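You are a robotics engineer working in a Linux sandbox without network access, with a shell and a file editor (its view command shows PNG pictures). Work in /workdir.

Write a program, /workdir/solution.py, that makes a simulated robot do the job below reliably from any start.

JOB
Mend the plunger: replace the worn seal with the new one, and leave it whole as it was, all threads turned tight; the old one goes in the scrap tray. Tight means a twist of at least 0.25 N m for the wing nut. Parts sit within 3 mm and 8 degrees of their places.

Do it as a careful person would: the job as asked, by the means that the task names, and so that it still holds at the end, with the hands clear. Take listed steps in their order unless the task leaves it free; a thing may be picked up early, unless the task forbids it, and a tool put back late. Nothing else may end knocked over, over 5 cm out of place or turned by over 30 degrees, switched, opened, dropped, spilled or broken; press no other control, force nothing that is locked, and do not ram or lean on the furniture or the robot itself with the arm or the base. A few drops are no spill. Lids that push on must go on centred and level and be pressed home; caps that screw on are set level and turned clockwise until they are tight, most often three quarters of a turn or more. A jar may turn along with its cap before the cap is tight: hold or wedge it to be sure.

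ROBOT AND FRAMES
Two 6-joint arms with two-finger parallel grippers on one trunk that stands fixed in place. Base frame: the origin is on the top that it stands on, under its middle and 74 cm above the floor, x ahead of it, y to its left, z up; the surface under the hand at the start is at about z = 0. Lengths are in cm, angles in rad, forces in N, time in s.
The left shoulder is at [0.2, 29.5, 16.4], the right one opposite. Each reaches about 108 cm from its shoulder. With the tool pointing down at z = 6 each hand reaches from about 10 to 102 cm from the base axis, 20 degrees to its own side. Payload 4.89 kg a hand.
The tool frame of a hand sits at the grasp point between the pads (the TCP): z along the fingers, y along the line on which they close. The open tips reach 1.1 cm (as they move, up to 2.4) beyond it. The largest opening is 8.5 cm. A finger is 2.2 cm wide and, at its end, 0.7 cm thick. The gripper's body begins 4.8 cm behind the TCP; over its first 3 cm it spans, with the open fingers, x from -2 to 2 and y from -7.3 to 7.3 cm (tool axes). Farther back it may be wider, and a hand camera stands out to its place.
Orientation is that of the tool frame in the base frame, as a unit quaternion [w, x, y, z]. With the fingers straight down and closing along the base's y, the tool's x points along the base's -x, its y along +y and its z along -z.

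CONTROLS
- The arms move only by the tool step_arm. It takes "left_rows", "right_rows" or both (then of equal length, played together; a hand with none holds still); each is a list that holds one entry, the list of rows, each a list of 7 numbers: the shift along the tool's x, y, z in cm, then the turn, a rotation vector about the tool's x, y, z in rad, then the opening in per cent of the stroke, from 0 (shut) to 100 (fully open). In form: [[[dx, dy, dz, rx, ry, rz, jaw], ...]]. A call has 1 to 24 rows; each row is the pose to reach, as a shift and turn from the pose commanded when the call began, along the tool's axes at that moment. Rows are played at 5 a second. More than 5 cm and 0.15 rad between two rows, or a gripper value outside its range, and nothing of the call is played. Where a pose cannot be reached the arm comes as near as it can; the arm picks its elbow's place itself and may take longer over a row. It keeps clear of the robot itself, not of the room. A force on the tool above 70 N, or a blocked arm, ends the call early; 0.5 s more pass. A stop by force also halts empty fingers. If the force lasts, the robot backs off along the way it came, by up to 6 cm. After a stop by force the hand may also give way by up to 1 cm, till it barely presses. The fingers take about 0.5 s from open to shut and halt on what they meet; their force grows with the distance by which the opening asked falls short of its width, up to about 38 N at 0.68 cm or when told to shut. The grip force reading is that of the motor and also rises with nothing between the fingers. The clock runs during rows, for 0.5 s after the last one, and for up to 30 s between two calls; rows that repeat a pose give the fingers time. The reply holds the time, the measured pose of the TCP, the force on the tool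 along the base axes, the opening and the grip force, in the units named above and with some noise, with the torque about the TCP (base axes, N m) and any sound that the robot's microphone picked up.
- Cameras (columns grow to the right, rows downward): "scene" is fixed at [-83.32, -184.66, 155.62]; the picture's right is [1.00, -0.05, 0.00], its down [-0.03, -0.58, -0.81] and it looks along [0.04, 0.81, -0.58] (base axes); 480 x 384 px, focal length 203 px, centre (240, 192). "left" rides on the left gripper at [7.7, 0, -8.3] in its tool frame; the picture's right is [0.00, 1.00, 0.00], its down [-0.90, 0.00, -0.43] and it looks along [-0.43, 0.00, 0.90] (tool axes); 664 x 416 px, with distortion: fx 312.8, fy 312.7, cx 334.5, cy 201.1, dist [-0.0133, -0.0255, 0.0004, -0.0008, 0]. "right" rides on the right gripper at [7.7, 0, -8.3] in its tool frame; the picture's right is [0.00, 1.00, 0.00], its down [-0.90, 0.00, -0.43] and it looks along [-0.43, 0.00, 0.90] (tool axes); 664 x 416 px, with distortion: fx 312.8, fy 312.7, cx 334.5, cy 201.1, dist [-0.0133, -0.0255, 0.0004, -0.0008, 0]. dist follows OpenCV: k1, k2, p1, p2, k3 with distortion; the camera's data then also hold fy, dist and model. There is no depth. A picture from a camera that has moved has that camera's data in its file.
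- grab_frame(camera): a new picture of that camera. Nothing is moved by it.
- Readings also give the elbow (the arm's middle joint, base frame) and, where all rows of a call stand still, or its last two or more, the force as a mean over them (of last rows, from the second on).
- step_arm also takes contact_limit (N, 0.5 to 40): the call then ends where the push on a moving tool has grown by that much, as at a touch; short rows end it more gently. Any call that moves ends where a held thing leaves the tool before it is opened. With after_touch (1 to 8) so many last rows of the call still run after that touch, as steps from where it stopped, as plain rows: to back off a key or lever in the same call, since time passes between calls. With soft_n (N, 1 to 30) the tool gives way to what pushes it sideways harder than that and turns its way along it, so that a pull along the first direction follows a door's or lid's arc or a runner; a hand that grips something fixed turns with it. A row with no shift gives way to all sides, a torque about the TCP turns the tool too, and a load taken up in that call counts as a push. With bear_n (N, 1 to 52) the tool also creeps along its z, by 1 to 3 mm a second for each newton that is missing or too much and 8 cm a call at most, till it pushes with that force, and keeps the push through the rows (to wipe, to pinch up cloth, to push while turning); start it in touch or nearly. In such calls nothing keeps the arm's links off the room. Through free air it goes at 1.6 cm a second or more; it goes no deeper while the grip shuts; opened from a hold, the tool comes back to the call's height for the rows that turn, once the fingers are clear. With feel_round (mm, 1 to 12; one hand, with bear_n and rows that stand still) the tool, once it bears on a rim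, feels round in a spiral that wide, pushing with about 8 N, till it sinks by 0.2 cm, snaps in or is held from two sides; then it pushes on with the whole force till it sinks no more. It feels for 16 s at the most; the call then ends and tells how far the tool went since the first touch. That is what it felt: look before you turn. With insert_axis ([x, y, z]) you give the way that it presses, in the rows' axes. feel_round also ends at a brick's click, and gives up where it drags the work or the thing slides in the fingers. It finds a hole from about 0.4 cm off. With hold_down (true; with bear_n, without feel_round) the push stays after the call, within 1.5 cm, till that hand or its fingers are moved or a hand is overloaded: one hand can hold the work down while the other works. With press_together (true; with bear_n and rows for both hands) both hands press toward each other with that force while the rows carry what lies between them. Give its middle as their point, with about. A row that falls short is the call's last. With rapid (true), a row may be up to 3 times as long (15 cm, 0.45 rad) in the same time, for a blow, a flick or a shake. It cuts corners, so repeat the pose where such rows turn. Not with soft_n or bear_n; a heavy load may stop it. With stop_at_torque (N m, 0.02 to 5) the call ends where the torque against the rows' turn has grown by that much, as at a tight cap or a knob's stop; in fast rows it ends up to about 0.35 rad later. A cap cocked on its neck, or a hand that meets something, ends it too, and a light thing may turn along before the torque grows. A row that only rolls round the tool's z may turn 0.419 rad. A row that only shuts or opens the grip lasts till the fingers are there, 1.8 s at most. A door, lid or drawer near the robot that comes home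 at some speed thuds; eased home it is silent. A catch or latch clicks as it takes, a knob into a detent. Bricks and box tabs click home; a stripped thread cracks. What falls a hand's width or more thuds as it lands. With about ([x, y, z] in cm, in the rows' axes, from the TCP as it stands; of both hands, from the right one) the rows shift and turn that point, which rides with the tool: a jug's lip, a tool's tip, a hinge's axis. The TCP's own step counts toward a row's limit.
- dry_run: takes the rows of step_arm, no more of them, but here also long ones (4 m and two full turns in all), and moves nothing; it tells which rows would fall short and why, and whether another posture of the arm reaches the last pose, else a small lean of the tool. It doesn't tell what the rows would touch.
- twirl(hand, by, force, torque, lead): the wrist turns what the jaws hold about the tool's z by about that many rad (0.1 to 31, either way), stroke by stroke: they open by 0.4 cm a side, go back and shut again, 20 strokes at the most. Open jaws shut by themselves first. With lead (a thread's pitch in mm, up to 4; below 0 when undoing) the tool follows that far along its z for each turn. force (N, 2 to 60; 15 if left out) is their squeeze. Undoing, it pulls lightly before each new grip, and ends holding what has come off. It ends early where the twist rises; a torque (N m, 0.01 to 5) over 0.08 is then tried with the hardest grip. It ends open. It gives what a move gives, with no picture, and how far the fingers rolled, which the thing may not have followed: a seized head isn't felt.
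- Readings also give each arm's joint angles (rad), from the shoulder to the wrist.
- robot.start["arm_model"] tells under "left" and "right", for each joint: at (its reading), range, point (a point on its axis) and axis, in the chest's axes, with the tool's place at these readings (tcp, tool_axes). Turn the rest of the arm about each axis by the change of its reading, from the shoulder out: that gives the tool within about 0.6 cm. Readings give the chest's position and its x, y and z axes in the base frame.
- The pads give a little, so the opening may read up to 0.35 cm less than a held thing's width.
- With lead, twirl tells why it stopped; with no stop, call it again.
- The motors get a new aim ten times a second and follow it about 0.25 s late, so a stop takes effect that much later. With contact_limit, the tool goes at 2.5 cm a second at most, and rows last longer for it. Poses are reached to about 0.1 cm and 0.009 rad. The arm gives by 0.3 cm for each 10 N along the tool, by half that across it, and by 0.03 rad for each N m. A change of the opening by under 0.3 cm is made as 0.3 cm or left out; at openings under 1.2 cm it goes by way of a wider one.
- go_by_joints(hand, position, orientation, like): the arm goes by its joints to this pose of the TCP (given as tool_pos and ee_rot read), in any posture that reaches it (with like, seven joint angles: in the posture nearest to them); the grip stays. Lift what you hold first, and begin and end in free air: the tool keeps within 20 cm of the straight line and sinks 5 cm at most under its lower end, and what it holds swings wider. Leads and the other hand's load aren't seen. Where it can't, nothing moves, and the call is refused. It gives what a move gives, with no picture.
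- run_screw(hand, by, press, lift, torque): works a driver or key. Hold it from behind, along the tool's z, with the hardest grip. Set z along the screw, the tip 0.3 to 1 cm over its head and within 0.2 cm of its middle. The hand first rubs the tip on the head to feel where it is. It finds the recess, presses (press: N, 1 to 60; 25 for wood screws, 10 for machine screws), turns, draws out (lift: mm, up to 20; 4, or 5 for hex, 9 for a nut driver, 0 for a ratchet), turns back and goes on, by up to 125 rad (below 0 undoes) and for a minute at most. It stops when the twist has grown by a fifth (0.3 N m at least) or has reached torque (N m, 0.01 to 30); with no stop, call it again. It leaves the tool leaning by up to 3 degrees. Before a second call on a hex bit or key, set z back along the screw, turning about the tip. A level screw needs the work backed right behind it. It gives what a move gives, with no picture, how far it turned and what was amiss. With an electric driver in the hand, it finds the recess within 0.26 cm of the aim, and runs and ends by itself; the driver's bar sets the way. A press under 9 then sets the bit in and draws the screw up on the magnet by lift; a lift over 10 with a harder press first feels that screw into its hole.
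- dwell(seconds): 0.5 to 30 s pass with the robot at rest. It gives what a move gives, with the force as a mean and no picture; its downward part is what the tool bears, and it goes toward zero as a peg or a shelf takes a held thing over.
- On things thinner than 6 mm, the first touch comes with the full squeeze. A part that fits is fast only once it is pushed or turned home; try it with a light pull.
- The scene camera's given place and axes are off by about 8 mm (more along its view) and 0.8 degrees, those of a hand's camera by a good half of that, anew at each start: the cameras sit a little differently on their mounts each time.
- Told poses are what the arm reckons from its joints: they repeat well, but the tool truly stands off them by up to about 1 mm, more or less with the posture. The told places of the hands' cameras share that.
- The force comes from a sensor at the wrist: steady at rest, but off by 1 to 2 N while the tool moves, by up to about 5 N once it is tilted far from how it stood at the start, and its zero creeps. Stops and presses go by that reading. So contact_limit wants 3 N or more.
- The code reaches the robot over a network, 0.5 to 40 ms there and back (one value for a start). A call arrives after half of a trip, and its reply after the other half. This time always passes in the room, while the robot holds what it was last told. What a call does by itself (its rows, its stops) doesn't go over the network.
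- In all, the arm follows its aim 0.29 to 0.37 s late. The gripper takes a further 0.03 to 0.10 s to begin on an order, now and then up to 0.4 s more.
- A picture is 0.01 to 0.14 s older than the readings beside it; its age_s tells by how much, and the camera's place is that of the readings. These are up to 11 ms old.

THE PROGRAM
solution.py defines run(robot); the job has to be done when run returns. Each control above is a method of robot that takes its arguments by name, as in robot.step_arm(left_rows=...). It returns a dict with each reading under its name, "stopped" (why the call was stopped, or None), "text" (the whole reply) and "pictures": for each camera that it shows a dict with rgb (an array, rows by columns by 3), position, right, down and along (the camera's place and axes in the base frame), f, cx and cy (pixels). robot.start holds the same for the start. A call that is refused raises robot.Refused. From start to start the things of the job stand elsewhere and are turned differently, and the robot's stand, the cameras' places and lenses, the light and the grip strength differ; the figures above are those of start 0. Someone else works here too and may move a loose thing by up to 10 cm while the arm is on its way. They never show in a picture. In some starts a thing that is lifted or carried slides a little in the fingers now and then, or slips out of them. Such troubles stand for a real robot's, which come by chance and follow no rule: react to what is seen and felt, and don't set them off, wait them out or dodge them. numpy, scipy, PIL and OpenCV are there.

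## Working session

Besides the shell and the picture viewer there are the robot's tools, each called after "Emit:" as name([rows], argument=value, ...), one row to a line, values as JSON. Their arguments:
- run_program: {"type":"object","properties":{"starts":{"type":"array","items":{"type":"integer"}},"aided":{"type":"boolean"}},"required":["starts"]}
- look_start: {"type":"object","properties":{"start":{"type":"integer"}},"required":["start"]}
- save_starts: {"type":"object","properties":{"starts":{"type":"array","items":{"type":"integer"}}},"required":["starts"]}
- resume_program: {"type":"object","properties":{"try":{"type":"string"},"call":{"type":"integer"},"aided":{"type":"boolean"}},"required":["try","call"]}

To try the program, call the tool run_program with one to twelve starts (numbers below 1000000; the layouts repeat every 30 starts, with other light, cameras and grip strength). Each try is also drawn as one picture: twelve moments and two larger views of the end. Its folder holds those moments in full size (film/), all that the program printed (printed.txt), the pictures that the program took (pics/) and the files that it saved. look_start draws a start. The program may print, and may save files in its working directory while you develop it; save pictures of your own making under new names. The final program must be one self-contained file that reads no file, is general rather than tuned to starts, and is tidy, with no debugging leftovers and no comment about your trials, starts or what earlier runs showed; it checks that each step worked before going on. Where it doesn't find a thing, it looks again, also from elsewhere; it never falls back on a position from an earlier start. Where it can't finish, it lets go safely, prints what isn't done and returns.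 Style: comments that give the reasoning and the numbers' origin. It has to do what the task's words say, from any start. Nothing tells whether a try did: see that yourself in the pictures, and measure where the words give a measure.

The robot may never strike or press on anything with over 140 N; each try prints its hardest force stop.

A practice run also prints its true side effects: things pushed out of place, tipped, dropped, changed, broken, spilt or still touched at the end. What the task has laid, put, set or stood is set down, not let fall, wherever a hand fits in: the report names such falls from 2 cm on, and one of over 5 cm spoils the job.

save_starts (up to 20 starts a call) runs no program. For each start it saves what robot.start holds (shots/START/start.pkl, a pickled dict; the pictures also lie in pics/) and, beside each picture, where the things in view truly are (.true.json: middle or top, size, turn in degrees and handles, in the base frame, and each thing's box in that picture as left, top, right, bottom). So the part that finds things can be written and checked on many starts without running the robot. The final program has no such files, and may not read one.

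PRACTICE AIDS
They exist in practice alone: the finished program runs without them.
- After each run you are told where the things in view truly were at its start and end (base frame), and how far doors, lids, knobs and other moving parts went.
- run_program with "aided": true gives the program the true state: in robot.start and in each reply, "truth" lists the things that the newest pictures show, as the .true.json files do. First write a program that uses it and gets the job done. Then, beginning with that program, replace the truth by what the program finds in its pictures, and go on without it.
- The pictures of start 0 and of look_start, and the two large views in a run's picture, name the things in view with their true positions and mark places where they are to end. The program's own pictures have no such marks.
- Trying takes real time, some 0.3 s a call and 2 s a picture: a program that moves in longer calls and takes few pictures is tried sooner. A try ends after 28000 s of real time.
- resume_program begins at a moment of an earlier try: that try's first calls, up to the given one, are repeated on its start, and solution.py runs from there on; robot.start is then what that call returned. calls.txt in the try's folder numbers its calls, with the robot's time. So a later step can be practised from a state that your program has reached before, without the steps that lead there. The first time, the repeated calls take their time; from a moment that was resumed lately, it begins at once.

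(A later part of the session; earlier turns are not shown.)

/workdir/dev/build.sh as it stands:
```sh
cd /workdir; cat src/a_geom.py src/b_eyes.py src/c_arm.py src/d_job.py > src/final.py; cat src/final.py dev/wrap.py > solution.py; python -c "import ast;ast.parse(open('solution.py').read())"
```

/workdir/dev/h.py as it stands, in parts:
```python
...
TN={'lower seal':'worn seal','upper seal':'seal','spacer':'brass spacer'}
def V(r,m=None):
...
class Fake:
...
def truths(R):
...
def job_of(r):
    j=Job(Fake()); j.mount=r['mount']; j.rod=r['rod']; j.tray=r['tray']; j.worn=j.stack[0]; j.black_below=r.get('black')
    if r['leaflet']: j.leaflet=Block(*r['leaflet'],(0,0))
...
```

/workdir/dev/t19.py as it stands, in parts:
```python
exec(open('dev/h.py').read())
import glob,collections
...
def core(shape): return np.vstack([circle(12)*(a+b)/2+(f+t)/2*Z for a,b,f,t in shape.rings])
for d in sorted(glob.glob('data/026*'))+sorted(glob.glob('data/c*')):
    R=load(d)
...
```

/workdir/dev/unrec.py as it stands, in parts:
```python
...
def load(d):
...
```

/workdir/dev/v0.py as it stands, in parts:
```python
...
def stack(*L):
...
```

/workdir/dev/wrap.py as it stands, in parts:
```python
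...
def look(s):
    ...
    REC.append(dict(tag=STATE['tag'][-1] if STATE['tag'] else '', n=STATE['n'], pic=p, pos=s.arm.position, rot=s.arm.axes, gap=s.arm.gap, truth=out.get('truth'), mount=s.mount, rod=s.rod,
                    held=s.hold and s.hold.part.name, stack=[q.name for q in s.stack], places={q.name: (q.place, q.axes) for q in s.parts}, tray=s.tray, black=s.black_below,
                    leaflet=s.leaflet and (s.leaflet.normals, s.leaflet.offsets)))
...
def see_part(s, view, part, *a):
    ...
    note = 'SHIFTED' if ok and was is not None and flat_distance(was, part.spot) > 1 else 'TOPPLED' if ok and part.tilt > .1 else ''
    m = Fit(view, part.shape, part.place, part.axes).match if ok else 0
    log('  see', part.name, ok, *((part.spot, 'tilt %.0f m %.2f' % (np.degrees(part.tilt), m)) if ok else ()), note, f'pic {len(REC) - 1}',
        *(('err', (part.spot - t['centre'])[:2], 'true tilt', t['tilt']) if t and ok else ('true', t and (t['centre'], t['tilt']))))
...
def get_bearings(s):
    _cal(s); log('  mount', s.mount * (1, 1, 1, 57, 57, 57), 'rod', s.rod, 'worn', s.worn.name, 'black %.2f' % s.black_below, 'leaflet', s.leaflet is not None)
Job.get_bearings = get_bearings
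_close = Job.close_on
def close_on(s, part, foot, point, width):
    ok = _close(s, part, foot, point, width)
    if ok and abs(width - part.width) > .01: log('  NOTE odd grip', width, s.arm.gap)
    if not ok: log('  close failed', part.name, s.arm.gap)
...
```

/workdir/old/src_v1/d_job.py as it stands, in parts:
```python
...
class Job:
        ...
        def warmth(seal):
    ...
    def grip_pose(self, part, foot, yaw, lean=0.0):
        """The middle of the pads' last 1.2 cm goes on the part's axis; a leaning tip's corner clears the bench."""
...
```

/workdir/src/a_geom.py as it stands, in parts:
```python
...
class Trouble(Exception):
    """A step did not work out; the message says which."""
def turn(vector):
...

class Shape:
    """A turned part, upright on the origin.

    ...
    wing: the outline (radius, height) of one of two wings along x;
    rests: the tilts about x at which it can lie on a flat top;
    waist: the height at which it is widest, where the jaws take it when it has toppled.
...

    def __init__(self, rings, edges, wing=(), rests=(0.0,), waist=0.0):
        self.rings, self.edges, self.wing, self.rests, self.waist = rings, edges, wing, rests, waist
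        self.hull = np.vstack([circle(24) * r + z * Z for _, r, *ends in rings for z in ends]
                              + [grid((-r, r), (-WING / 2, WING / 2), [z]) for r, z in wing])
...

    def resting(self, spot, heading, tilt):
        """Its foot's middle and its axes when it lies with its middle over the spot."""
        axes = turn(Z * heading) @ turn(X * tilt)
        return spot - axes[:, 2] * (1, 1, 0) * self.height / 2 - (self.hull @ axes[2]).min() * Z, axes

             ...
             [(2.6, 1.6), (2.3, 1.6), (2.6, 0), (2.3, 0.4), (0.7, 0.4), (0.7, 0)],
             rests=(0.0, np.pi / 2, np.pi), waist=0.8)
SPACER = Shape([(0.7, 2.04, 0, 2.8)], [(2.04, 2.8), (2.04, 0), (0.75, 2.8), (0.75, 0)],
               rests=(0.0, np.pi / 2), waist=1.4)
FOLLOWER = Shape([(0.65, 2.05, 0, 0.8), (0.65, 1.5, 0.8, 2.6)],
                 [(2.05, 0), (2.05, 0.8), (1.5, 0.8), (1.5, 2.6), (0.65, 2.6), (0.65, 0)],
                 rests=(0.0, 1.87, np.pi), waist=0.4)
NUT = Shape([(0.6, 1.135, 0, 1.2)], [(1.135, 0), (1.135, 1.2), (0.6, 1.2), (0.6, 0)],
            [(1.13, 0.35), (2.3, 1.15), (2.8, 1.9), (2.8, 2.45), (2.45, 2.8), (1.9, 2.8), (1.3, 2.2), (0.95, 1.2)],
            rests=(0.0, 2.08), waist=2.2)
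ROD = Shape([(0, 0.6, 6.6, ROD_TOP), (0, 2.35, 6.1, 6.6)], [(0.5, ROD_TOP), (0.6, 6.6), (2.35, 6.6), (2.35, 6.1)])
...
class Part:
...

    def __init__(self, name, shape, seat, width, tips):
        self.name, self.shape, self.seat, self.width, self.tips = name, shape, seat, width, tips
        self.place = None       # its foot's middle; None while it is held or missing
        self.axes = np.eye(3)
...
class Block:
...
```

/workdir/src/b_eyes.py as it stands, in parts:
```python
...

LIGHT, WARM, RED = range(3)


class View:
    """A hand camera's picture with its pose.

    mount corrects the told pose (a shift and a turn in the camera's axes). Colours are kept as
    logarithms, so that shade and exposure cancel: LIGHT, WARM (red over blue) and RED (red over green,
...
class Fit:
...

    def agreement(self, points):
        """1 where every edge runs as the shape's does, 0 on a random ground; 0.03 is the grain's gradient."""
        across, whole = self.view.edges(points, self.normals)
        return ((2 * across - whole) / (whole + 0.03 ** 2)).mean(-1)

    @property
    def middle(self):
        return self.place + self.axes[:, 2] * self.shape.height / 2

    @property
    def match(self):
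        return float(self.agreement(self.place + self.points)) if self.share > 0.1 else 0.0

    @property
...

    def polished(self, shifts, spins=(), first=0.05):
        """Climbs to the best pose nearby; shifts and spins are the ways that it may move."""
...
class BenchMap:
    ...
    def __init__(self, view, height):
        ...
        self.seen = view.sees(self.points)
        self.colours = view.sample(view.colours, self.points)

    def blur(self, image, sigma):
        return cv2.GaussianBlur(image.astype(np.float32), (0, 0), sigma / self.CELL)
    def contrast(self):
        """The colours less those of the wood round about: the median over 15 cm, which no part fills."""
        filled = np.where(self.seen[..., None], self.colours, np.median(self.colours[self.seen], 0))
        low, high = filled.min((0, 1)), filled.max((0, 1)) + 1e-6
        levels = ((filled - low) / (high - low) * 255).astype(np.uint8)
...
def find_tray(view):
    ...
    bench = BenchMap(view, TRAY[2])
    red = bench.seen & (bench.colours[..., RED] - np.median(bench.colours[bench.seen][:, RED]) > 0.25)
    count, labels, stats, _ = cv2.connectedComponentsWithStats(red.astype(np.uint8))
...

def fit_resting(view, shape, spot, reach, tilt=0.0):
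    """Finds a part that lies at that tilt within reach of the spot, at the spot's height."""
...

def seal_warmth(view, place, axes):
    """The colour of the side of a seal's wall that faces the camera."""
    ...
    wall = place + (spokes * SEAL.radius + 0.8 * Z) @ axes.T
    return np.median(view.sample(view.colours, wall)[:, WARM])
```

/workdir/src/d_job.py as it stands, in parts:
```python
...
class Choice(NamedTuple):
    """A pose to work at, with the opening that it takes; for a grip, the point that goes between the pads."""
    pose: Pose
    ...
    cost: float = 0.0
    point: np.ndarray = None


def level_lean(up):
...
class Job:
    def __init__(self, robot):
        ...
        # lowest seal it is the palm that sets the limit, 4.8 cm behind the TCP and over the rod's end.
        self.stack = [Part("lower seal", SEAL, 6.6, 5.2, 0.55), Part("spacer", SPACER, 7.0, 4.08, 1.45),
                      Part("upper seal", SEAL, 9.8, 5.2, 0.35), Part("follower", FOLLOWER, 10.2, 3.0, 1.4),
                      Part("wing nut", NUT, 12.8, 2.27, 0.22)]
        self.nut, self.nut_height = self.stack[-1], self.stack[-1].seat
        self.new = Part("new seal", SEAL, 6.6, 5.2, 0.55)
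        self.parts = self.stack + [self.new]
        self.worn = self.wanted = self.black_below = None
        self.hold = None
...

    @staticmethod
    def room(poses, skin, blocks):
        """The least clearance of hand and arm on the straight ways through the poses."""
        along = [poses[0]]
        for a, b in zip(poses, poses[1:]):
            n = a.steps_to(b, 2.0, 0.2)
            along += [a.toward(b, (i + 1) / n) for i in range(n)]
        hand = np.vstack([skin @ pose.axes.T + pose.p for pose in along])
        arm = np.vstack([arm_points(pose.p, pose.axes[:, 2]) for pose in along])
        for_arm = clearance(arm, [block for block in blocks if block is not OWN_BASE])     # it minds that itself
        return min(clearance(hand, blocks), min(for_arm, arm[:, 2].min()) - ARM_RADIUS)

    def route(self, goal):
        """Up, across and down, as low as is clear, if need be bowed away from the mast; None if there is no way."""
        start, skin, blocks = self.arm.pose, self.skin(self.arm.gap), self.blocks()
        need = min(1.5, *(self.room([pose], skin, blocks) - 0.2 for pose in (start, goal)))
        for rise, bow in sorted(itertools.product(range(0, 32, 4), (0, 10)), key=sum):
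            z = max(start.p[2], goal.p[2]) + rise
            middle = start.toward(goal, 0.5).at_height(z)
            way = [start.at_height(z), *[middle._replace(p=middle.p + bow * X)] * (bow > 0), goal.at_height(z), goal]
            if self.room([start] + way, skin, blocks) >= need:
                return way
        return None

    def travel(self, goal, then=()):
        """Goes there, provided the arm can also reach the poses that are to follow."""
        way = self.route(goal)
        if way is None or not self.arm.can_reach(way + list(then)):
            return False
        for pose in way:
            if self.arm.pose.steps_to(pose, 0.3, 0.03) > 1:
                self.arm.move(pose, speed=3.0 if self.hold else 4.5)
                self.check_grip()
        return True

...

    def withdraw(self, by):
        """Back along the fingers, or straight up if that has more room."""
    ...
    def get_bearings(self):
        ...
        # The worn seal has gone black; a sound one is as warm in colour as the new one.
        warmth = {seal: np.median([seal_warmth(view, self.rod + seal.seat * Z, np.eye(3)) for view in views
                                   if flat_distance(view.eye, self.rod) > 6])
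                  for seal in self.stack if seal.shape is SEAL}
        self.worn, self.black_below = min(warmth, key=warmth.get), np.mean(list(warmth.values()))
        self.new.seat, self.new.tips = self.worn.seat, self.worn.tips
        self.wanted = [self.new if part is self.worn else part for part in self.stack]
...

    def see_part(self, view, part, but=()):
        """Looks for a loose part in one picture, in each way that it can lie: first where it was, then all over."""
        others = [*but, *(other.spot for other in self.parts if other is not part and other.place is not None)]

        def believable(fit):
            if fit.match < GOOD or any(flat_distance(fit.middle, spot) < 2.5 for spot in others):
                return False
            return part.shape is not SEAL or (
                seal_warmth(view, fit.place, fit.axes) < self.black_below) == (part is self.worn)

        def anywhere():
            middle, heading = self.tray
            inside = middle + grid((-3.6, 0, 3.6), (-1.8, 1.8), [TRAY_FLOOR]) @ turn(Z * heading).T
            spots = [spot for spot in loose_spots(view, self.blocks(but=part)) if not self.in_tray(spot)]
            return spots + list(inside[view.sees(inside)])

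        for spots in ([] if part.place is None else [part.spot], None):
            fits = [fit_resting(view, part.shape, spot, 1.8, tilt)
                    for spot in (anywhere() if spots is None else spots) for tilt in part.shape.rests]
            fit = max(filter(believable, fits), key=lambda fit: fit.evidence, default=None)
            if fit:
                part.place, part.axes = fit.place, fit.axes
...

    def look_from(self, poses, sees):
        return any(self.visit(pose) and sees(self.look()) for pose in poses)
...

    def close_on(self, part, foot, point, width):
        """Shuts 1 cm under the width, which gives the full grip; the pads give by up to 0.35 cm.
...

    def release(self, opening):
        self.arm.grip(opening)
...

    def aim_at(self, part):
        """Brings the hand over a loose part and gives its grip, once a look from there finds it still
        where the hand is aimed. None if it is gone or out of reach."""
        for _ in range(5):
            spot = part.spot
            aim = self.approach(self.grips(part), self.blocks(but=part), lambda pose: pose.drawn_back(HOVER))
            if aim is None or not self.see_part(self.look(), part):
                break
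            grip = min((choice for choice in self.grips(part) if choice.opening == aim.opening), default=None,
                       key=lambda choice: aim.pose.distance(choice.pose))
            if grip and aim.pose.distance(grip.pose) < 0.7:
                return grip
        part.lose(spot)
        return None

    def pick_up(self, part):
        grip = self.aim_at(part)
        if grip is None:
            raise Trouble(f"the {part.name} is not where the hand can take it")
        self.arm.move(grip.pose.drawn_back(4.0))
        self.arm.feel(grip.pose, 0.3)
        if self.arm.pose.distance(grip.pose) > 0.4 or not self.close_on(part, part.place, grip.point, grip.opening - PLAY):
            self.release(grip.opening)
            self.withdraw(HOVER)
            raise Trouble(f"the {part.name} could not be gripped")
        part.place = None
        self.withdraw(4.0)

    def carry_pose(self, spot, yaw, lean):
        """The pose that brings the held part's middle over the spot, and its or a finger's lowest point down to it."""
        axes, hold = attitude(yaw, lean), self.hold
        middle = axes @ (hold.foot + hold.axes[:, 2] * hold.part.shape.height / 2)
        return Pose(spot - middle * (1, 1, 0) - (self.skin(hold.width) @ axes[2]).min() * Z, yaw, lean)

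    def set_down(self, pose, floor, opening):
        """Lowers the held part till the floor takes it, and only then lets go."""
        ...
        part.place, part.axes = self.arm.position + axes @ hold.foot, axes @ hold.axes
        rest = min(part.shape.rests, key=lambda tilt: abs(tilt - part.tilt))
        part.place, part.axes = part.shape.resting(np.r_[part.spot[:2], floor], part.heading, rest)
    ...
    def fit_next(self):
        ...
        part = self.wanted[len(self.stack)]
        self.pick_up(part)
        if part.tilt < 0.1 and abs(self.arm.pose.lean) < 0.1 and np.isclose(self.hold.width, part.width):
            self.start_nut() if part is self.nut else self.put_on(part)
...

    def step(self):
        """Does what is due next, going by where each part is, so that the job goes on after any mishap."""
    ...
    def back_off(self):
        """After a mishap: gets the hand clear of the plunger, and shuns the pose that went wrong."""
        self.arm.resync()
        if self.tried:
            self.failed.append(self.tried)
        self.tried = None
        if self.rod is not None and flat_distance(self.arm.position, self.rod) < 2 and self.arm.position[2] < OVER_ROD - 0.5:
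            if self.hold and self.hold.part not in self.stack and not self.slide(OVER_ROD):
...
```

```bash
cd /workdir; sed -i "s/+sorted(glob.glob('data\/c\*'))/+sorted(glob.glob('data\/027*'))/" dev/t19.py; python dev/t19.py
```

```text
new seal 234
[[ 4.3   0.61 -0.12 -0.9   0.2  -0.04  4.83  0.31 -0.23]
 [ 4.61  0.69 -0.11 -0.39  0.24 -0.03  5.04  0.41 -0.09]
 [ 4.88  0.76 -0.08 -0.31  0.27 -0.02  5.21  0.5  -0.07]
 [ 5.03  0.85 -0.02 -0.29  0.31  0.    5.33  0.55  0.  ]
 [ 5.22  0.96 -0.   -0.03  0.5   0.14  5.5   0.6   0.01]]
follower 19
[[ 4.61 -0.16 -0.06 -0.62 -0.55  0.01  5.03  0.36 -0.26]
 [ 4.61 -0.09 -0.05 -0.53 -0.54  0.02  5.09  0.38 -0.2 ]
 [ 4.83  0.01 -0.04 -0.42 -0.46  0.03  5.23  0.45 -0.07]
 [ 5.24  0.14 -0.02 -0.11 -0.3   0.18  5.44  0.51 -0.06]
 [ 5.4   0.18 -0.02  0.17 -0.22  0.23  5.48  0.53 -0.06]]
wing nut 80
[[ 4.02  0.61 -0.44 -0.97  0.08 -0.37  4.45  0.38 -0.39]
 [ 4.1   0.84 -0.4  -0.91  0.37 -0.32  4.95  0.44 -0.1 ]
 [ 4.19  0.88 -0.37 -0.86  0.43 -0.27  5.03  0.44 -0.1 ]
 [ 4.56  1.02 -0.35 -0.6   0.56 -0.25  5.22  0.49 -0.07]
 [ 5.35  1.24 -0.32 -0.03  0.79  0.03  5.46  0.78 -0.04]]
spacer 65
[[ 4.11  0.73 -0.44 -0.91  0.23 -0.38  4.9   0.4  -0.1 ]
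 [ 4.22  0.79 -0.41 -0.79  0.36 -0.32  4.96  0.42 -0.1 ]
 [ 4.29  0.81 -0.4  -0.73  0.39 -0.31  5.02  0.42 -0.09]
 [ 4.44  0.84 -0.38 -0.68  0.41 -0.29  5.13  0.46 -0.07]
 [ 5.28  1.1  -0.37  0.08  0.59 -0.28  5.28  0.51 -0.06]]
upper seal 16
[[ 4.38  0.1  -0.17 -0.76 -0.36 -0.04  4.95  0.4  -0.22]
 [ 4.44  0.65 -0.11 -0.65  0.21 -0.03  5.    0.41 -0.09]
 [ 4.63  0.77 -0.08 -0.53  0.29 -0.    5.15  0.48 -0.07]
 [ 4.88  0.86 -0.05 -0.3   0.36  0.02  5.29  0.51 -0.06]
 [ 5.19  0.88 -0.04 -0.26  0.48  0.05  5.45  0.53 -0.06]]
lower seal 81
[[ 3.85  0.08 -0.   -0.84 -0.79 -0.6   4.26  0.47  0.29]
 [ 3.9   0.09  0.02 -0.5  -0.77 -0.58  4.32  0.8   0.53]
 [ 3.98  0.11  0.05 -0.41 -0.75 -0.56  4.39  0.86  0.61]
 [ 4.52  0.22  0.08 -0.31 -0.6  -0.41  4.98  0.9   0.62]
 [ 4.67  0.27  0.15 -0.22 -0.28 -0.26  5.16  0.93  0.63]]
```

```bash
cd /workdir; python - <<'EOF'
def edit(p):
    global s,path
    path=p; s=open(p).read()
def rep(a,b):
    global s
    assert s.count(a)==1,(s.count(a),a)
    s=s.replace(a,b)
def between(a,b,new):
    global s
    i=s.index(a); j=s.index(b,i); s=s[:i]+new+s[j:]
def save(): open(path,'w').write(s)

edit('src/a_geom.py')
rep("    rests: the tilts about x at which it can lie on a flat top;","    rests: the ways to lie on a flat top other than upright, as a tilt about x and a roll about its axis;")
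rep("""wing=(), rests=(0.0,), waist=0.0):
        self.rings, self.edges, self.wing, self.rests, self.waist = rings, edges, wing, rests, waist
""","""wing=(), rests=(), waist=0.0):
        self.rings, self.edges, self.wing, self.rests, self.waist = rings, edges, wing, [UPRIGHT, *rests], waist
""")
rep("""    def resting(self, spot, heading, tilt):""","""    def resting(self, spot, heading, rest):""")
rep("""        axes = turn(Z * heading) @ turn(X * tilt)
""","""        axes = turn(Z * heading) @ turn(X * rest[0]) @ turn(Z * rest[1])
""")
rep("""class Shape:
""","""UPRIGHT, ON_SIDE, UPSIDE_DOWN = (0.0, 0.0), (np.pi / 2, 0.0), (np.pi, 0.0)


class Shape:
""")
rep("rests=(0.0, np.pi / 2, np.pi), waist=0.8","rests=[ON_SIDE, UPSIDE_DOWN], waist=0.8")
rep("rests=(0.0, np.pi / 2), waist=1.4","rests=[ON_SIDE], waist=1.4")
rep("rests=(0.0, 1.87, np.pi), waist=0.4","rests=[(1.87, 0.0), UPSIDE_DOWN], waist=0.4")
rep("rests=(0.0, 2.08), waist=2.2","rests=[(2.08, 0.0), (np.pi / 2, 0.28), (np.pi / 2, -0.28), UPSIDE_DOWN], waist=2.2")
rep("""    def __init__(self, name, shape, seat, width, tips):
        self.name, self.shape, self.seat, self.width, self.tips = name, shape, seat, width, tips
""","""    def __init__(self, name, shape, tint, seat, width, tips):
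        self.name, self.shape, self.tint, self.seat, self.width, self.tips = name, shape, tint, seat, width, tips
""")
save()

edit('src/b_eyes.py')
rep("""LIGHT, WARM, RED = range(3)
""","""LIGHT, WARM, RED = range(3)
# WARM and RED of the materials, less those of the bench's wood in the same light.
TINTS = dict(wood=(0, 0), brown=(0.27, -0.02), brass=(0.41, -0.3), grey=(-0.43, 0.06), red=(0.38, 0.68))
""")
rep("""    def polished(self,""","""    def tint(self, wood):
        \"\"\"The material whose colour is nearest to that of the shape's body.\"\"\"
        body = np.vstack([circle(12) * (a + b) / 2 + (foot + top) / 2 * Z for a, b, foot, top in self.shape.rings])
        body = self.place + body @ self.axes.T
        seen = self.view.sees(body)
        colour = np.median(self.view.sample(self.view.colours, body[seen] if seen.any() else body), 0) - wood
        return min(TINTS, key=lambda name: np.linalg.norm(colour[[WARM, RED]] - TINTS[name]))

    def polished(self,""")
rep("""        self.colours = view.sample(view.colours, self.points)
""","""        self.colours = view.sample(view.colours, self.points)
        self.wood = np.median(self.colours[self.seen], 0)
""")
rep("np.median(self.colours[self.seen], 0))\n        low","self.wood)\n        low")
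rep("np.median(bench.colours[bench.seen][:, RED])","bench.wood[RED]")
between("def fit_resting(","def seal_warmth",'''def fit_resting(view, shape, spot, reach, rest=UPRIGHT):
    """Finds a part that rests in that way within reach of the spot, at the spot's height."""
    if rest in (UPRIGHT, UPSIDE_DOWN):
        headings = np.arange(16) * np.pi / 16 if shape.wing else [0.0]
    else:
        headings = np.arange(32) * np.pi / 16
    step = np.clip(np.linalg.norm(view.eye - spot) / 200, 0.12, 0.2)     # 1.5 px, the width of an edge
    fit = best_fit(view, shape, [shape.resting(spot, heading, rest) for heading in headings],
                   grid(span(reach, step), span(reach, step), [0]))
    return fit.polished([X, Y], [Z] if len(headings) > 1 else ()) if fit.match > 0.25 else fit


''')
between("def seal_warmth","    return np.median(view.sample(view.colours, wall)",'''def seal_warmth(view, place):
    """The colour of an upright seal's wall on the side that faces the camera."""
    x, y, _ = view.eye - place
    wall = place + np.array([turn(Z * (np.arctan2(y, x) + a)) @ X for a in span(0.9, 0.1)]) * SEAL.radius + 0.8 * Z
''')
save()

edit('src/d_job.py')
between('        self.stack = [Part("lower seal"',"        self.nut, self.nut_height",'''        self.stack = [Part("lower seal", SEAL, "brown", 6.6, 5.2, 0.55), Part("spacer", SPACER, "brass", 7.0, 4.08, 1.45),
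                      Part("upper seal", SEAL, "brown", 9.8, 5.2, 0.35), Part("follower", FOLLOWER, "grey", 10.2, 3.0, 1.4),
                      Part("wing nut", NUT, "brass", 12.8, 2.27, 0.22)]
''')
rep('Part("new seal", SEAL, 6.6,','Part("new seal", SEAL, "brown", 6.6,')
rep("self.worn = self.wanted = self.black_below = None","self.worn = self.wanted = self.wood = None")
rep("seal_warmth(view, self.rod + seal.seat * Z, np.eye(3))","seal_warmth(view, self.rod + seal.seat * Z)")
rep("""        self.worn, self.black_below = min(warmth, key=warmth.get), np.mean(list(warmth.values()))
""","""        self.worn, self.wood = min(warmth, key=warmth.get), BenchMap(self.overview, 0.0).wood
        self.worn.tint = "grey"
""")
between("    def see_part(self","    def look_from",'''    def see_part(self, view, part, but=()):
        """Looks for a loose part in one picture, in each way that it can lie: first where it was,
        then all over, where its colour has to agree as well."""
        taken = [*but, *(other.spot for other in self.parts if other is not part and other.place is not None)]

        def fits(spots):
            found = [fit_resting(view, part.shape, spot, 1.8, rest) for spot in spots for rest in part.shape.rests]
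            return [fit for fit in found if fit.match > GOOD and all(flat_distance(fit.middle, t) > 2.5 for t in taken)]

        found = [] if part.place is None else fits([part.spot])
        if not found:
            middle, heading = self.tray
            inside = middle + grid((-3.6, 0, 3.6), (-1.8, 1.8), [TRAY_FLOOR]) @ turn(Z * heading).T
            spots = [spot for spot in loose_spots(view, self.blocks(but=part)) if not self.in_tray(spot)]
            found = [fit for fit in fits(spots + list(inside[view.sees(inside)])) if fit.tint(self.wood) == part.tint]
        if found:
            best = max(found, key=lambda fit: fit.evidence)
            part.place, part.axes = best.place, best.axes
        return bool(found)

''')
rep('''    """A pose to work at, with the opening that it takes; for a grip, the point that goes between the pads."""''',
    '''    """A pose to work at, with the opening that it takes. A grip has a point that goes between the pads,
    and is proper if the part can go on the rod from it."""''')
rep("""    point: np.ndarray = None
""","""    point: np.ndarray = None
    proper: bool = False
""")
between("    def close_on(self","    def release(self",'''    def close_on(self, part, foot, point, width=None):
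        """Shuts 1 cm under the width, which gives the full grip; the pads give by up to 0.35 cm. With no
        width, any hold will do. The point ends midway between the pads."""
        self.arm.grip(0.0 if width is None else width - 1.0)
        if not (self.arm.gap > 0.25 if width is None else -0.45 < self.arm.gap - width < 0.25):
            return False
        axes = self.arm.axes
        foot = (foot - point) @ axes + (point - self.arm.position) @ axes * (1, 0, 1)
        self.hold = Hold(part, width or self.arm.gap, foot, axes.T @ part.axes)
        return True

''')
between("    @staticmethod\n    def grips","    def aim_at",'''    @staticmethod
    def grips(part):
        """The ways to take a loose part. Upright, it is best taken as on the rod with the hand upright, the nut
        by the hub's flanks between the wings. Toppled, the jaws close along the line that it is to be turned
        about. Where there is no room for that, it is taken by its wall or anyhow, and moved into the open."""
        shape, place, up, spot = part.shape, part.place, part.axes[:, 2], part.spot
        standing, ways = part.tilt < 0.1, []        # yaw, point, width, floor, cost
        if standing:
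            for yaw in yaws_at(place, part.heading if shape.wing else 0.0):
                askew = abs(wrap(yaw - part.heading, np.pi)) if shape.wing else 0.0
                ways += [(yaw, place + (part.tips + PAD) * Z, part.width, spot[2], 2 * askew)] * int(askew < 0.3)
                ways += [(yaw, place + turn(Z * yaw) @ (0, side * (SEAL.radius - WALL / 2), 1.3), WALL, spot[2] + 0.4, 7)
                         for side in (-1, 1) if shape is SEAL]
        else:
            lower_end = place + shape.waist * up - shape.radius * abs(part.axes[2, 0]) * Z
            step = np.pi if shape.wing or part.on_its_side else np.pi / 12
            ways += [(yaw, lower_end, 2 * shape.radius, spot[2], 0) for yaw in yaws_at(place, part.heading + np.pi / 2, step)]
        for yaw in yaws_at(place) if shape.wing or part.on_its_side else ():
            across = turn(Z * yaw) @ Y
            extent = (part.hull - spot) @ across
            ways.append((yaw, spot + across * (extent.min() + extent.max()) / 2 + 0.6 * Z, np.ptp(extent), spot[2], 12))
        choices = []
        for (yaw, point, width, floor, cost), lean in itertools.product(ways, LEANS):
            pose = grip_pose(point, width, yaw, lean, floor)
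            proper = standing and lean == 0 and width == part.width and cost < 1
            level = level_lean(up @ pose.axes)
            if standing:
                cost += 3 * (not proper) + 6 * abs(lean)
            else:       # let go within 0.35 rad of upright, every part falls on its foot
                cost += abs(lean) + 6 * (max(0, abs(level - allowed(level)) - 0.35) if cost == 0 else 0)
            choices.append(Choice(pose, width + PLAY, cost, point, proper))
        return choices

''')
between("    def aim_at","    def carry_pose",'''    def aim_at(self, part):
        """Brings the hand over a loose part and gives its grip, once a look from there finds it still
        where the hand is aimed. None if it is gone or out of reach."""
        def offset(choice):
            return aim.pose.distance(choice.pose) + abs(aim.opening - choice.opening) + (aim.proper != choice.proper)

        for _ in range(5):
            spot = part.spot
            aim = self.approach(self.grips(part), self.blocks(but=part), lambda pose: pose.drawn_back(HOVER))
            if aim is None or not self.see_part(self.look(), part):
                break
            grip = min(self.grips(part), key=offset)
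            if offset(grip) < 0.7:
                return grip
        self.shun()
        part.lose(spot)
        return None

    def pick_up(self, part):
        """Tells whether the grip is the proper one."""
        grip = self.aim_at(part)
        if grip is None:
            raise Trouble(f"the {part.name} is not where the hand can take it")
        self.arm.move(grip.pose.drawn_back(4.0))
        self.arm.feel(grip.pose, 0.3)
        if self.arm.pose.distance(grip.pose) > 0.4 or not self.close_on(
                part, part.place, grip.point, part.width if grip.proper else None):
            self.release(grip.opening)
            self.withdraw(HOVER)
            raise Trouble(f"the {part.name} could not be gripped")
        part.place = None
        self.withdraw(4.0)
        return grip.proper

''')
rep("rest = min(part.shape.rests, key=lambda tilt: abs(tilt - part.tilt))","rest = min(part.shape.rests, key=lambda rest: abs(rest[0] - part.tilt))")
between("        self.pick_up(part)\n        if part.tilt","    def step(self)",'''        if not self.pick_up(part):
            self.shun()
        elif part is self.nut:
            self.start_nut()
        else:
            self.put_on(part)

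''')
rep("""        if self.tried:
            self.failed.append(self.tried)
        self.tried = None
""","""        self.shun()
""")
rep('''        """After a mishap: gets the hand clear of the plunger, and shuns the pose that went wrong."""''','''        """After a mishap: gets the hand clear of the plunger."""''')
rep("""    def withdraw(self, by):""",'''    def shun(self):
        """The pose last chosen has not served: others go before it from now on."""
        self.failed += [self.tried] if self.tried else []
        self.tried = None

    def withdraw(self, by):''')
save()

edit('dev/wrap.py')
rep("black=s.black_below","wood=s.wood"); rep("'black %.2f' % s.black_below","'wood', s.wood")
rep("""def close_on(s, part, foot, point, width):""","""def close_on(s, part, foot, point, width=None):""")
rep("if ok and abs(width - part.width) > .01:","if ok and width is None:")
save()
edit('dev/h.py')
rep("j.black_below=r.get('black')","j.worn.tint='grey'; j.wood=r.get('wood')")
save()
EOF
sh dev/build.sh
cat > dev/t20.py <<'EOF'
exec(open('dev/h.py').read())
# search for a lost part in the recorded search pictures; args: run dir, part, first, last
d,name=sys.argv[1:3]; R=load('data/'+d); wood=BenchMap(V(R[1],R[-1]['mount']),0.).wood
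for i in range(int(sys.argv[3]),min(len(R),int(sys.argv[4]))):
    r=R[i]; j=job_of(r); j.wood=wood; p=j.by[name]; p.place=None; v=V(r); t0=time.time()
    t=[t for t in r['truth'] or [] if t['name']==TN.get(name,name) and 'centre' in t]
    ok=j.see_part(v,p)
    print(i,ok,*((p.spot,'tilt %.0f roll %.0f m %.2f'%(np.degrees(p.tilt),np.degrees(np.arcsin(p.axes[2,0])),Fit(v,p.shape,p.place,p.axes).match)) if ok else ()),t and (t[0]['centre'],t[0]['tilt']),'%.0fs'%(time.time()-t0),flush=True)
EOF
(python dev/t20.py 027_start1 'wing nut' 8 14; python dev/t20.py 027_start7 'wing nut' 8 14) > o1.txt & (python dev/t20.py 027_start18 'wing nut' 8 18; python dev/t20.py 027_start11 'wing nut' 8 12) > o2.txt; wait; cat o1.txt o2.txt
```

```text
8 True [ 18.54 -10.14   0.  ] tilt 90 roll 16 m 0.64 ([18.5, -10.3, 1.1], 90) 14s
9 True [ 18.54 -10.18  -0.  ] tilt 90 roll 16 m 0.61 ([18.5, -10.3, 1.1], 90) 19s
10 True [ 18.61 -10.15  -0.  ] tilt 90 roll 16 m 0.64 ([18.5, -10.3, 1.1], 90) 15s
11 True [ 18.57 -10.17  -0.  ] tilt 90 roll 16 m 0.57 ([18.5, -10.3, 1.1], 90) 16s
12 True [ 18.55 -10.25  -0.  ] tilt 90 roll -16 m 0.63 ([18.5, -10.3, 1.1], 90) 17s
13 True [ 18.58 -10.09   0.  ] tilt 90 roll 16 m 0.56 ([18.5, -10.3, 1.1], 90) 22s
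8 True [42.88 -6.12  0.  ] tilt 119 roll 0 m 0.66 ([42.8, -6.1, 0.9], 119) 23s
9 True [42.87 -6.08 -0.  ] tilt 119 roll 0 m 0.65 ([42.8, -6.1, 0.9], 119) 20s
10 True [42.99 -5.95 -0.  ] tilt 119 roll 0 m 0.66 ([42.8, -6.1, 0.9], 119) 24s
11 True [42.91 -6.19 -0.  ] tilt 119 roll 0 m 0.64 ([42.8, -6.1, 0.9], 119) 21s
12 False ([42.8, -6.1, 0.9], 119) 21s
13 True [42.88 -6.11 -0.  ] tilt 119 roll 0 m 0.60 ([42.8, -6.1, 0.9], 119) 26s
8 True [27.66 -5.55 -0.  ] tilt 90 roll 16 m 0.62 ([27.8, -5.6, 1.1], 90) 18s
9 True [27.67 -5.62 -0.  ] tilt 90 roll 16 m 0.59 ([27.8, -5.6, 1.1], 90) 17s
10 True [27.69 -5.53 -0.  ] tilt 90 roll 16 m 0.63 ([27.8, -5.6, 1.1], 90) 20s
11 True [27.65 -5.51 -0.  ] tilt 90 roll 16 m 0.57 ([27.8, -5.6, 1.1], 90) 17s
12 True [27.62 -5.57 -0.  ] tilt 90 roll 16 m 0.61 ([27.8, -5.6, 1.1], 90) 16s
13 True [27.69 -5.52 -0.  ] tilt 90 roll 16 m 0.68 ([27.8, -5.6, 1.1], 90) 23s
14 True [27.82 -5.59 -0.  ] tilt 90 roll 16 m 0.55 ([27.8, -5.6, 1.1], 90) 23s
15 True [27.57 -5.56 -0.  ] tilt 90 roll 16 m 0.57 ([27.8, -5.6, 1.1], 90) 17s
16 True [27.68 -5.62 -0.  ] tilt 90 roll 16 m 0.59 ([27.8, -5.6, 1.1], 90) 21s
17 True [27.73 -5.52 -0.  ] tilt 90 roll 16 m 0.60 ([27.8, -5.6, 1.1], 90) 18s
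8 True [18.24 -4.22 -0.  ] tilt 90 roll -16 m 0.62 ([18.3, -4.2, 1.1], 90) 23s
9 True [18.22 -4.23 -0.  ] tilt 90 roll -16 m 0.62 ([18.3, -4.2, 1.1], 90) 25s
10 False ([18.3, -4.2, 1.1], 90) 24s
11 True [18.27 -4.21 -0.  ] tilt 90 roll -16 m 0.59 ([18.3, -4.2, 1.1], 90) 20s
```

```bash
cd /workdir; cat > dev/ed.py <<'EOF'
def edit(p):
    global s,path
    path=p; s=open(p).read()
def rep(a,b):
    global s
    assert s.count(a)==1,(s.count(a),a)
    s=s.replace(a,b)
def between(a,b,new):
    global s
    i=s.index(a); j=s.index(b,i); s=s[:i]+new+s[j:]
def save(): open(path,'w').write(s)
EOF
python - <<'EOF'
exec(open('dev/ed.py').read())
edit('src/b_eyes.py')
between("    def tint(self","    def polished(self,",'''    @property
    def colour(self):
        body = np.vstack([circle(12) * (a + b) / 2 + (foot + top) / 2 * Z for a, b, foot, top in self.shape.rings])
        body = self.place + body @ self.axes.T
        seen = self.view.sees(body)
        return np.median(self.view.sample(self.view.colours, body[seen] if seen.any() else body), 0)

''')
rep('''

class View:
''','''

def tint(colours, wood):
    """The names of the materials whose colours are nearest to these."""
    apart = (colours - wood)[..., None, [WARM, RED]] - np.array(list(TINTS.values()))
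    return np.array(list(TINTS))[np.linalg.norm(apart, axis=-1).argmin(-1)]


class View:
''')
save()
edit('src/d_job.py')
between("            spots = [spot for spot in loose_spots","        if found:\n            best",'''            spots = [spot for spot in loose_spots(view, self.blocks(but=part)) if not self.in_tray(spot)]
            patch = grid(span(2.5, 0.25), span(2.5, 0.25), [1.0])       # the least part fills a quarter of it
            spots = [spot for spot in spots + list(inside[view.sees(inside)])
                     if np.mean(tint(view.sample(view.colours, spot + patch), self.wood) == part.tint) > 0.06]
            found = [fit for fit in fits(spots) if tint(fit.colour, self.wood) == part.tint]
''')
save()
EOF
sh dev/build.sh
cat > dev/t4.py <<'EOF'
exec(open('dev/h.py').read())
for s in map(int,sys.argv[1:] or range(30)):
    R=load(f'data/c{s}'); T=truths(R); j=Job(Fake())
    t0=time.time()
    X0=np.array([*T['follower']['centre'][:2],0]); m=np.zeros(6); W=j.plunger_shape()
    j.leaflet_views=[V(R[0],m),V(R[1],m)]; j.place_leaflet(); f=find_plunger(V(R[1],m),W,j.blocks()); q0=f.match
    S=[]; rod=f.place
    for k,r in enumerate(R[2:7]):
        v=V(r,m); f=fit_plunger(v,W,rod,2.0 if k<1 else 1.2 if k<3 else .6)
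        S.append((v,(f.place+11*Z-v.eye)@v.axes)); m,rod,bad=solve_mount(S)
    j.rod=rod; j.leaflet_views=[V(R[0],m),V(R[1],m)]; j.place_leaflet(); v=j.leaflet_views[1]; j.see_tray(v)
    j.worn=j.stack[0]; j.worn.tint='grey'; j.wood=BenchMap(v,0.).wood; t1=time.time()
    N=np.array(T['new seal']['centre'])*(1,1,0); out=[]
    for r in (R[1],R[7]):
        v=V(r,m); j.new.place=None; ok=j.see_part(v,j.new)
        if ok:
            f=Fit(v,SEAL,j.new.place,j.new.axes)
            out.append('%s t%.1f m%.2f %s'%((j.new.spot-N)[:2],j.new.tilt,f.match,(f.colour-j.wood)[1:]))
        else: out.append('NONE')
    neg=[]
    for p in (j.stack[0],j.stack[1],j.stack[3],j.stack[4]):
        for r in (R[0],R[1],R[2]):
            v=V(r,m)
            if j.see_part(v,p): neg.append((p.name,p.spot.round(),round(p.tilt,1),round(Fit(v,p.shape,p.place,p.axes).match,2))); p.place=None
    print(s,j.wood[1:],' | '.join(out),neg,'%.0fs'%(time.time()-t1),flush=True)
EOF
python dev/t4.py $(seq 0 14) > o1.txt 2>&1 & python dev/t4.py $(seq 15 29) > o2.txt 2>&1; wait; cat o1.txt o2.txt | sed 's/np.float64//g; s/array//g'
```

```text
Still running in the background as job /tmp/bash_jobs.1000/922f8c53c168 (pid 5507).
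```

```bash
cd /workdir; cat o1.txt o2.txt | sed 's/np.float64//g; s/array//g'
```

```text
0 [ 0.47 -0.05] [-0.11  0.08] t0.0 m0.87 [ 0.31 -0.02] | [-0.04 -0.01] t0.0 m0.89 [ 0.34 -0.04] [('follower', ([67., 49., -0.]), (1.9), 0.54)] 47s
1 [ 0.46 -0.  ] [0.15 0.17] t0.0 m0.87 [ 0.31 -0.02] | [0.07 0.  ] t0.0 m0.88 [ 0.29 -0.02] [('lower seal', ([49., -5., -0.]), (1.6), 0.65)] 32s
2 [ 0.36 -0.08] [0.08 0.11] t0.0 m0.86 [ 0.34 -0.01] | [-0.04  0.01] t0.0 m0.86 [ 0.38 -0.01] [] 41s
3 [ 0.4  -0.04] [0.19 0.12] t0.0 m0.85 [0.27 0.01] | [ 0.23 -0.01] t0.0 m0.84 [0.26 0.01] [] 34s
4 [ 0.43 -0.05] [-0.03  0.11] t0.0 m0.87 [ 0.34 -0.03] | [-0.12 -0.02] t0.0 m0.91 [ 0.29 -0.01] [('lower seal', ([ 68., -56.,  -0.]), (1.6), 0.6), ('lower seal', ([60., 60.,  0.]), (1.6), 0.51)] 39s
5 [ 0.43 -0.03] [ 0.22 -0.15] t0.0 m0.89 [ 0.28 -0.01] | [ 0.09 -0.14] t0.0 m0.87 [ 0.3  -0.02] [] 32s
6 [ 0.38 -0.03] [-0.13 -0.08] t0.0 m0.87 [ 0.29 -0.01] | [-0.07 -0.16] t0.0 m0.86 [ 0.29 -0.02] [('follower', ([47., 19., -0.]), (1.9), 0.51)] 30s
7 [ 0.41 -0.06] [0.04 0.32] t0.0 m0.88 [ 0.27 -0.01] | [0.07 0.09] t0.0 m0.90 [ 0.26 -0.01] [('lower seal', ([ 38., -32.,  -0.]), (1.6), 0.51)] 29s
8 [ 0.42 -0.03] [0.25 0.29] t0.0 m0.85 [ 0.28 -0.02] | [0.02 0.06] t0.0 m0.91 [0.22 0.01] [] 28s
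9 [ 0.43 -0.07] [-0.04 -0.05] t0.0 m0.79 [0.31 0.01] | [-0.04 -0.12] t0.0 m0.86 [0.31 0.01] [('spacer', ([53., 60., -0.]), (1.6), 0.51), ('wing nut', ([54., 50.,  0.]), (2.1), 0.51)] 38s
10 [ 0.37 -0.  ] [0.03 0.01] t0.0 m0.88 [ 0.28 -0.01] | [-0.04 -0.  ] t0.0 m0.89 [ 0.3  -0.01] [('lower seal', ([49.,  8., -0.]), (1.6), 0.66)] 27s
11 [ 0.51 -0.08] [-0.04  0.17] t0.0 m0.81 [0.2  0.03] | [-0.09  0.06] t0.0 m0.85 [ 0.29 -0.01] [('lower seal', ([56., 62.,  0.]), (1.6), 0.67)] 35s
12 [ 0.43 -0.11] [ 0.04 -0.02] t0.0 m0.85 [0.29 0.06] | [-0.01 -0.14] t0.0 m0.88 [0.32 0.06] [] 40s
13 [ 0.39 -0.06] [-0.18  0.04] t0.0 m0.88 [ 0.32 -0.03] | [-0.19 -0.03] t0.0 m0.89 [ 0.3  -0.02] [] 34s
14 [ 0.34 -0.07] [-0.13  0.02] t0.0 m0.88 [ 0.27 -0.02] | [-0.17  0.  ] t0.0 m0.92 [ 0.31 -0.02] [] 39s
15 [ 0.37 -0.02] [-0.07 -0.16] t0.0 m0.86 [ 0.27 -0.01] | [ 0.06 -0.18] t0.0 m0.88 [0.26 0.  ] [('lower seal', ([50., -6., -0.]), (1.6), 0.7)] 35s
16 [ 0.41 -0.04] [0.04 0.26] t0.0 m0.84 [0.25 0.04] | [-0.07  0.02] t0.0 m0.88 [ 0.33 -0.01] [] 34s
17 [ 0.38 -0.04] [0.18 0.11] t0.0 m0.82 [ 0.27 -0.01] | [ 0.05 -0.06] t0.0 m0.88 [ 0.32 -0.02] [('lower seal', ([62., 56., -0.]), (1.6), 0.52), ('follower', ([64., 55., -0.]), (1.9), 0.55)] 40s
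18 [ 0.45 -0.07] [-0.22  0.1 ] t0.0 m0.88 [ 0.28 -0.02] | [-0.07  0.03] t0.0 m0.88 [ 0.29 -0.02] [] 22s
19 [ 0.4  -0.08] [ 0.06 -0.29] t0.0 m0.89 [0.41 0.  ] | [ 0.04 -0.18] t0.0 m0.90 [0.36 0.04] [('lower seal', ([ 2., 23.,  0.]), (1.6), 0.66), ('follower', ([ 2., 24.,  0.]), (1.9), 0.77), ('follower', ([ 1., 25.,  0.]), (0.0), 0.57)] 25s
20 [ 0.33 -0.09] [ 0.21 -0.26] t0.0 m0.88 [ 0.31 -0.02] | [ 0.08 -0.18] t0.0 m0.89 [ 0.34 -0.03] [('spacer', ([47., 58., -0.]), (1.6), 0.55), ('wing nut', ([58., 59., -0.]), (1.6), 0.59)] 37s
21 [ 0.39 -0.07] [-0.3  -0.05] t0.0 m0.86 [0.29 0.03] | [ 0.02 -0.18] t0.0 m0.88 [0.34 0.01] [] 37s
22 [ 0.39 -0.06] [ 0.02 -0.02] t0.0 m0.84 [0.19 0.02] | [-0.02 -0.2 ] t0.0 m0.87 [ 0.29 -0.01] [('lower seal', ([68., 39., -0.]), (1.6), 0.51), ('lower seal', ([ 63., -59.,  -0.]), (1.6), 0.58)] 35s
23 [ 0.4  -0.08] [-0.07 -0.11] t0.0 m0.84 [ 0.29 -0.01] | [-0.03 -0.13] t0.0 m0.87 [ 0.3  -0.02] [('spacer', ([47., 58., -0.]), (1.6), 0.55)] 48s
24 [ 0.46 -0.07] [0.12 0.15] t0.0 m0.88 [ 0.27 -0.  ] | [-0.04  0.09] t0.0 m0.90 [ 0.28 -0.02] [('lower seal', ([ 42., -25.,  -0.]), (1.6), 0.53)] 38s
25 [ 0.42 -0.03] [0.09 0.03] t0.0 m0.87 [ 0.33 -0.02] | [0.   0.01] t0.0 m0.88 [ 0.32 -0.01] [] 32s
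26 [ 0.45 -0.08] [-0.11  0.13] t0.0 m0.85 [ 0.31 -0.02] | [-0.11 -0.02] t0.0 m0.87 [ 0.3 -0. ] [] 34s
27 [ 0.34 -0.09] [0.06 0.17] t0.0 m0.87 [0.3 0. ] | [ 0.07 -0.03] t0.0 m0.88 [ 0.34 -0.02] [('lower seal', ([48., -1., -0.]), (1.6), 0.65)] 29s
28 [ 0.38 -0.08] [0.24 0.08] t0.0 m0.84 [ 0.27 -0.02] | [ 0.04 -0.07] t0.0 m0.88 [ 0.28 -0.01] [] 31s
29 [ 0.39 -0.03] [0.06 0.08] t0.0 m0.85 [0.23 0.  ] | [-0.01 -0.02] t0.0 m0.88 [ 0.31 -0.03] [] 30s
```

```bash
cd /workdir; python - <<'EOF'
exec(open('dev/ed.py').read())
edit('src/b_eyes.py')
rep('''    def agreement(self, points):
        """1 where every edge runs as the shape's does, 0 on a random ground; 0.03 is the grain's gradient."""
        across, whole = self.view.edges(points, self.normals)
        return ((2 * across - whole) / (whole + 0.03 ** 2)).mean(-1)
''','''    def agreement(self, points, weights=None):
        """1 where every edge runs as the shape's does, 0 on a random ground; 0.03 is the grain's gradient."""
        across, whole = self.view.edges(points, self.normals)
        return np.average((2 * across - whole) / (whole + 0.03 ** 2), -1, weights)
''')
rep('''    @property
    def evidence(self):''','''    @property
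    def weakest(self):
        """The match of the edges of that direction which agree least: a long straight edge bears out only one."""
        return min(self.agreement(self.place + self.points, (self.normals @ way[:2]) ** 6 + 1e-9) for way in circle(12)[:6])

    @property
    def evidence(self):''')
save()
edit('dev/wrap.py')
rep("    m = Fit(view, part.shape, part.place, part.axes).match if ok else 0","    f = ok and Fit(view, part.shape, part.place, part.axes)")
rep("'tilt %.0f m %.2f' % (np.degrees(part.tilt), m)","'tilt %.0f m %.2f w %.2f' % (np.degrees(part.tilt), f.match, f.weakest)")
save()
EOF
sh dev/build.sh; cat src/final.py dev/wrap.py dev/e15.py > solution.py
```

```text
(no output)
```

Emit:
run_program(starts=[1,7,18,11], aided=true)

```text
start 1: the program ran to its end; ended at 930 s after 434 calls; force stops 0; side effects: pp nut was dropped, not set down; pp plate was dropped, not set down; pp spacer was dropped, not set down; picture: runs/028_start1/film.png
truly, at the start (base frame, cm): worn seal middle [30.0, -2.0, 7.4], turned -90.0 degrees; scrap tray top [36.9, 31.3, 0.4], turned -89.0 degrees; leaflet middle [55.1, -26.4, 13.3], turned -95.0 degrees; scrap tray middle [36.9, 31.3, 1.2], turned -89.0 degrees
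truly, at the end (base frame, cm): new seal middle [29.9, -2.0, 7.4], turned 51.0 degrees; brass spacer middle [30.0, -1.9, 8.4], turned 45.0 degrees; seal middle [30.0, -1.9, 10.6], turned -94.0 degrees; follower middle [30.0, -2.0, 11.5], turned -72.0 degrees; wing nut middle [30.0, -2.0, 14.2], turned -57.0 degrees; worn seal middle [36.8, 31.2, 1.2], turned -91.0 degrees; scrap tray top [36.9, 31.3, 0.4], turned -89.0 degrees; scrap tray middle [36.9, 31.3, 1.2], turned -89.0 degrees
Mishap: the wing nut slipped out.
Mishap: the spacer slipped out.
Done: the new seal is in, the wing nut tight and the worn seal in the scrap tray.

start 7: the program ran to its end; ended at 1195 s after 586 calls; force stops 0; side effects: none; picture: runs/028_start7/film.png
truly, at the start (base frame, cm): brass spacer middle [25.0, -7.0, 8.4], turned -90.0 degrees; seal middle [25.0, -7.0, 10.6], turned -90.0 degrees; follower middle [25.0, -7.0, 11.5], turned -90.0 degrees; wing nut middle [25.0, -7.0, 14.2], turned -90.0 degrees; worn seal middle [25.0, -7.0, 7.4], turned -90.0 degrees; scrap tray top [30.5, 18.9, 0.4], turned -110.0 degrees; leaflet middle [46.1, -28.6, 13.3], turned -88.0 degrees
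truly, at the end (base frame, cm): new seal middle [25.0, -7.0, 7.4], turned -69.0 degrees; brass spacer middle [24.9, -7.0, 8.4], turned -75.0 degrees; seal middle [25.0, -7.0, 10.6], turned -128.0 degrees; follower middle [25.0, -7.0, 11.5], turned -31.0 degrees; wing nut middle [25.0, -7.0, 14.2], turned -83.0 degrees; worn seal middle [30.5, 19.1, 1.2], turned -110.0 degrees; scrap tray top [30.5, 18.9, 0.4], turned -110.0 degrees; scrap tray middle [30.5, 18.9, 1.2], turned -110.0 degrees
Done: the new seal is in, the wing nut tight and the worn seal in the scrap tray.

start 18: the program ran to its end; ended at 489 s after 282 calls; force stops 0; side effects: none; picture: runs/028_start18/film.png
truly, at the start (base frame, cm): new seal middle [20.9, 2.3, 0.8], turned -118.0 degrees; brass spacer middle [30.0, 3.0, 8.4], turned -90.0 degrees; seal middle [30.0, 3.0, 10.6], turned -90.0 degrees; follower middle [30.0, 3.0, 11.5], turned -90.0 degrees; wing nut middle [30.0, 3.0, 14.2], turned -90.0 degrees; worn seal middle [30.0, 3.0, 7.4], turned -90.0 degrees; scrap tray top [26.9, 38.5, 0.4], turned -105.0 degrees; leaflet middle [49.7, -4.1, 13.3], turned -79.0 degrees
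truly, at the end (base frame, cm): new seal middle [19.6, -3.4, 0.8], turned -112.0 degrees; brass spacer middle [29.9, 3.0, 8.4], turned -90.0 degrees; seal middle [29.9, 3.0, 10.6], turned -90.0 degrees; follower middle [21.0, 3.5, 1.3], turned 23.0 degrees; wing nut middle [26.1, -6.6, 1.2], turned 110.0 degrees; worn seal middle [29.9, 3.0, 7.4], turned -90.0 degrees; scrap tray top [26.9, 38.5, 0.4], turned -105.0 degrees; scrap tray middle [26.9, 38.5, 1.2], turned -105.0 degrees
Mishap: the follower was not found.
Mishap: the follower was not found.
Mishap: the follower was not found.
Mishap: the follower was not found.
Mishap: the follower was not found.
Mishap: the follower was not found.
Mishap: the right arm did not get to [31.  37.8 16.7]
Not done: the worn seal is not in the scrap tray; the plunger is not rebuilt on the new seal; the wing nut is not tightened; the last look is lacking.

start 11: the program ran to its end; ended at 710 s after 392 calls; force stops 0; side effects: none; picture: runs/028_start11/film.png
truly, at the start (base frame, cm): new seal middle [34.5, -20.2, 0.8], turned 6.0 degrees; brass spacer middle [25.0, -7.0, 8.4], turned -90.0 degrees; seal middle [25.0, -7.0, 10.6], turned -90.0 degrees; follower middle [25.0, -7.0, 11.5], turned -90.0 degrees; worn seal middle [25.0, -7.0, 7.4], turned -90.0 degrees; leaflet middle [53.8, -21.4, 13.3], turned -87.0 degrees
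truly, at the end (base frame, cm): new seal middle [34.4, -20.8, 0.8], turned 6.0 degrees; brass spacer middle [25.0, -7.0, 8.4], turned -90.0 degrees; seal middle [34.7, -21.5, 2.4], turned 24.0 degrees; follower middle [36.8, -1.5, 1.3], turned -59.0 degrees; wing nut middle [18.6, -7.7, 1.4], turned -117.0 degrees; worn seal middle [25.0, -7.0, 7.4], turned -90.0 degrees; scrap tray top [18.4, 17.1, 0.4], turned -126.0 degrees
Mishap: the upper seal was not found.
Mishap: the upper seal was not found.
Mishap: the upper seal was not found.
Mishap: the upper seal was not found.
Mishap: the upper seal was not found.
Mishap: the upper seal was not found.
Not done: the worn seal is not in the scrap tray; the plunger is not rebuilt on the new seal; the wing nut is not tightened; the last look is lacking.
```

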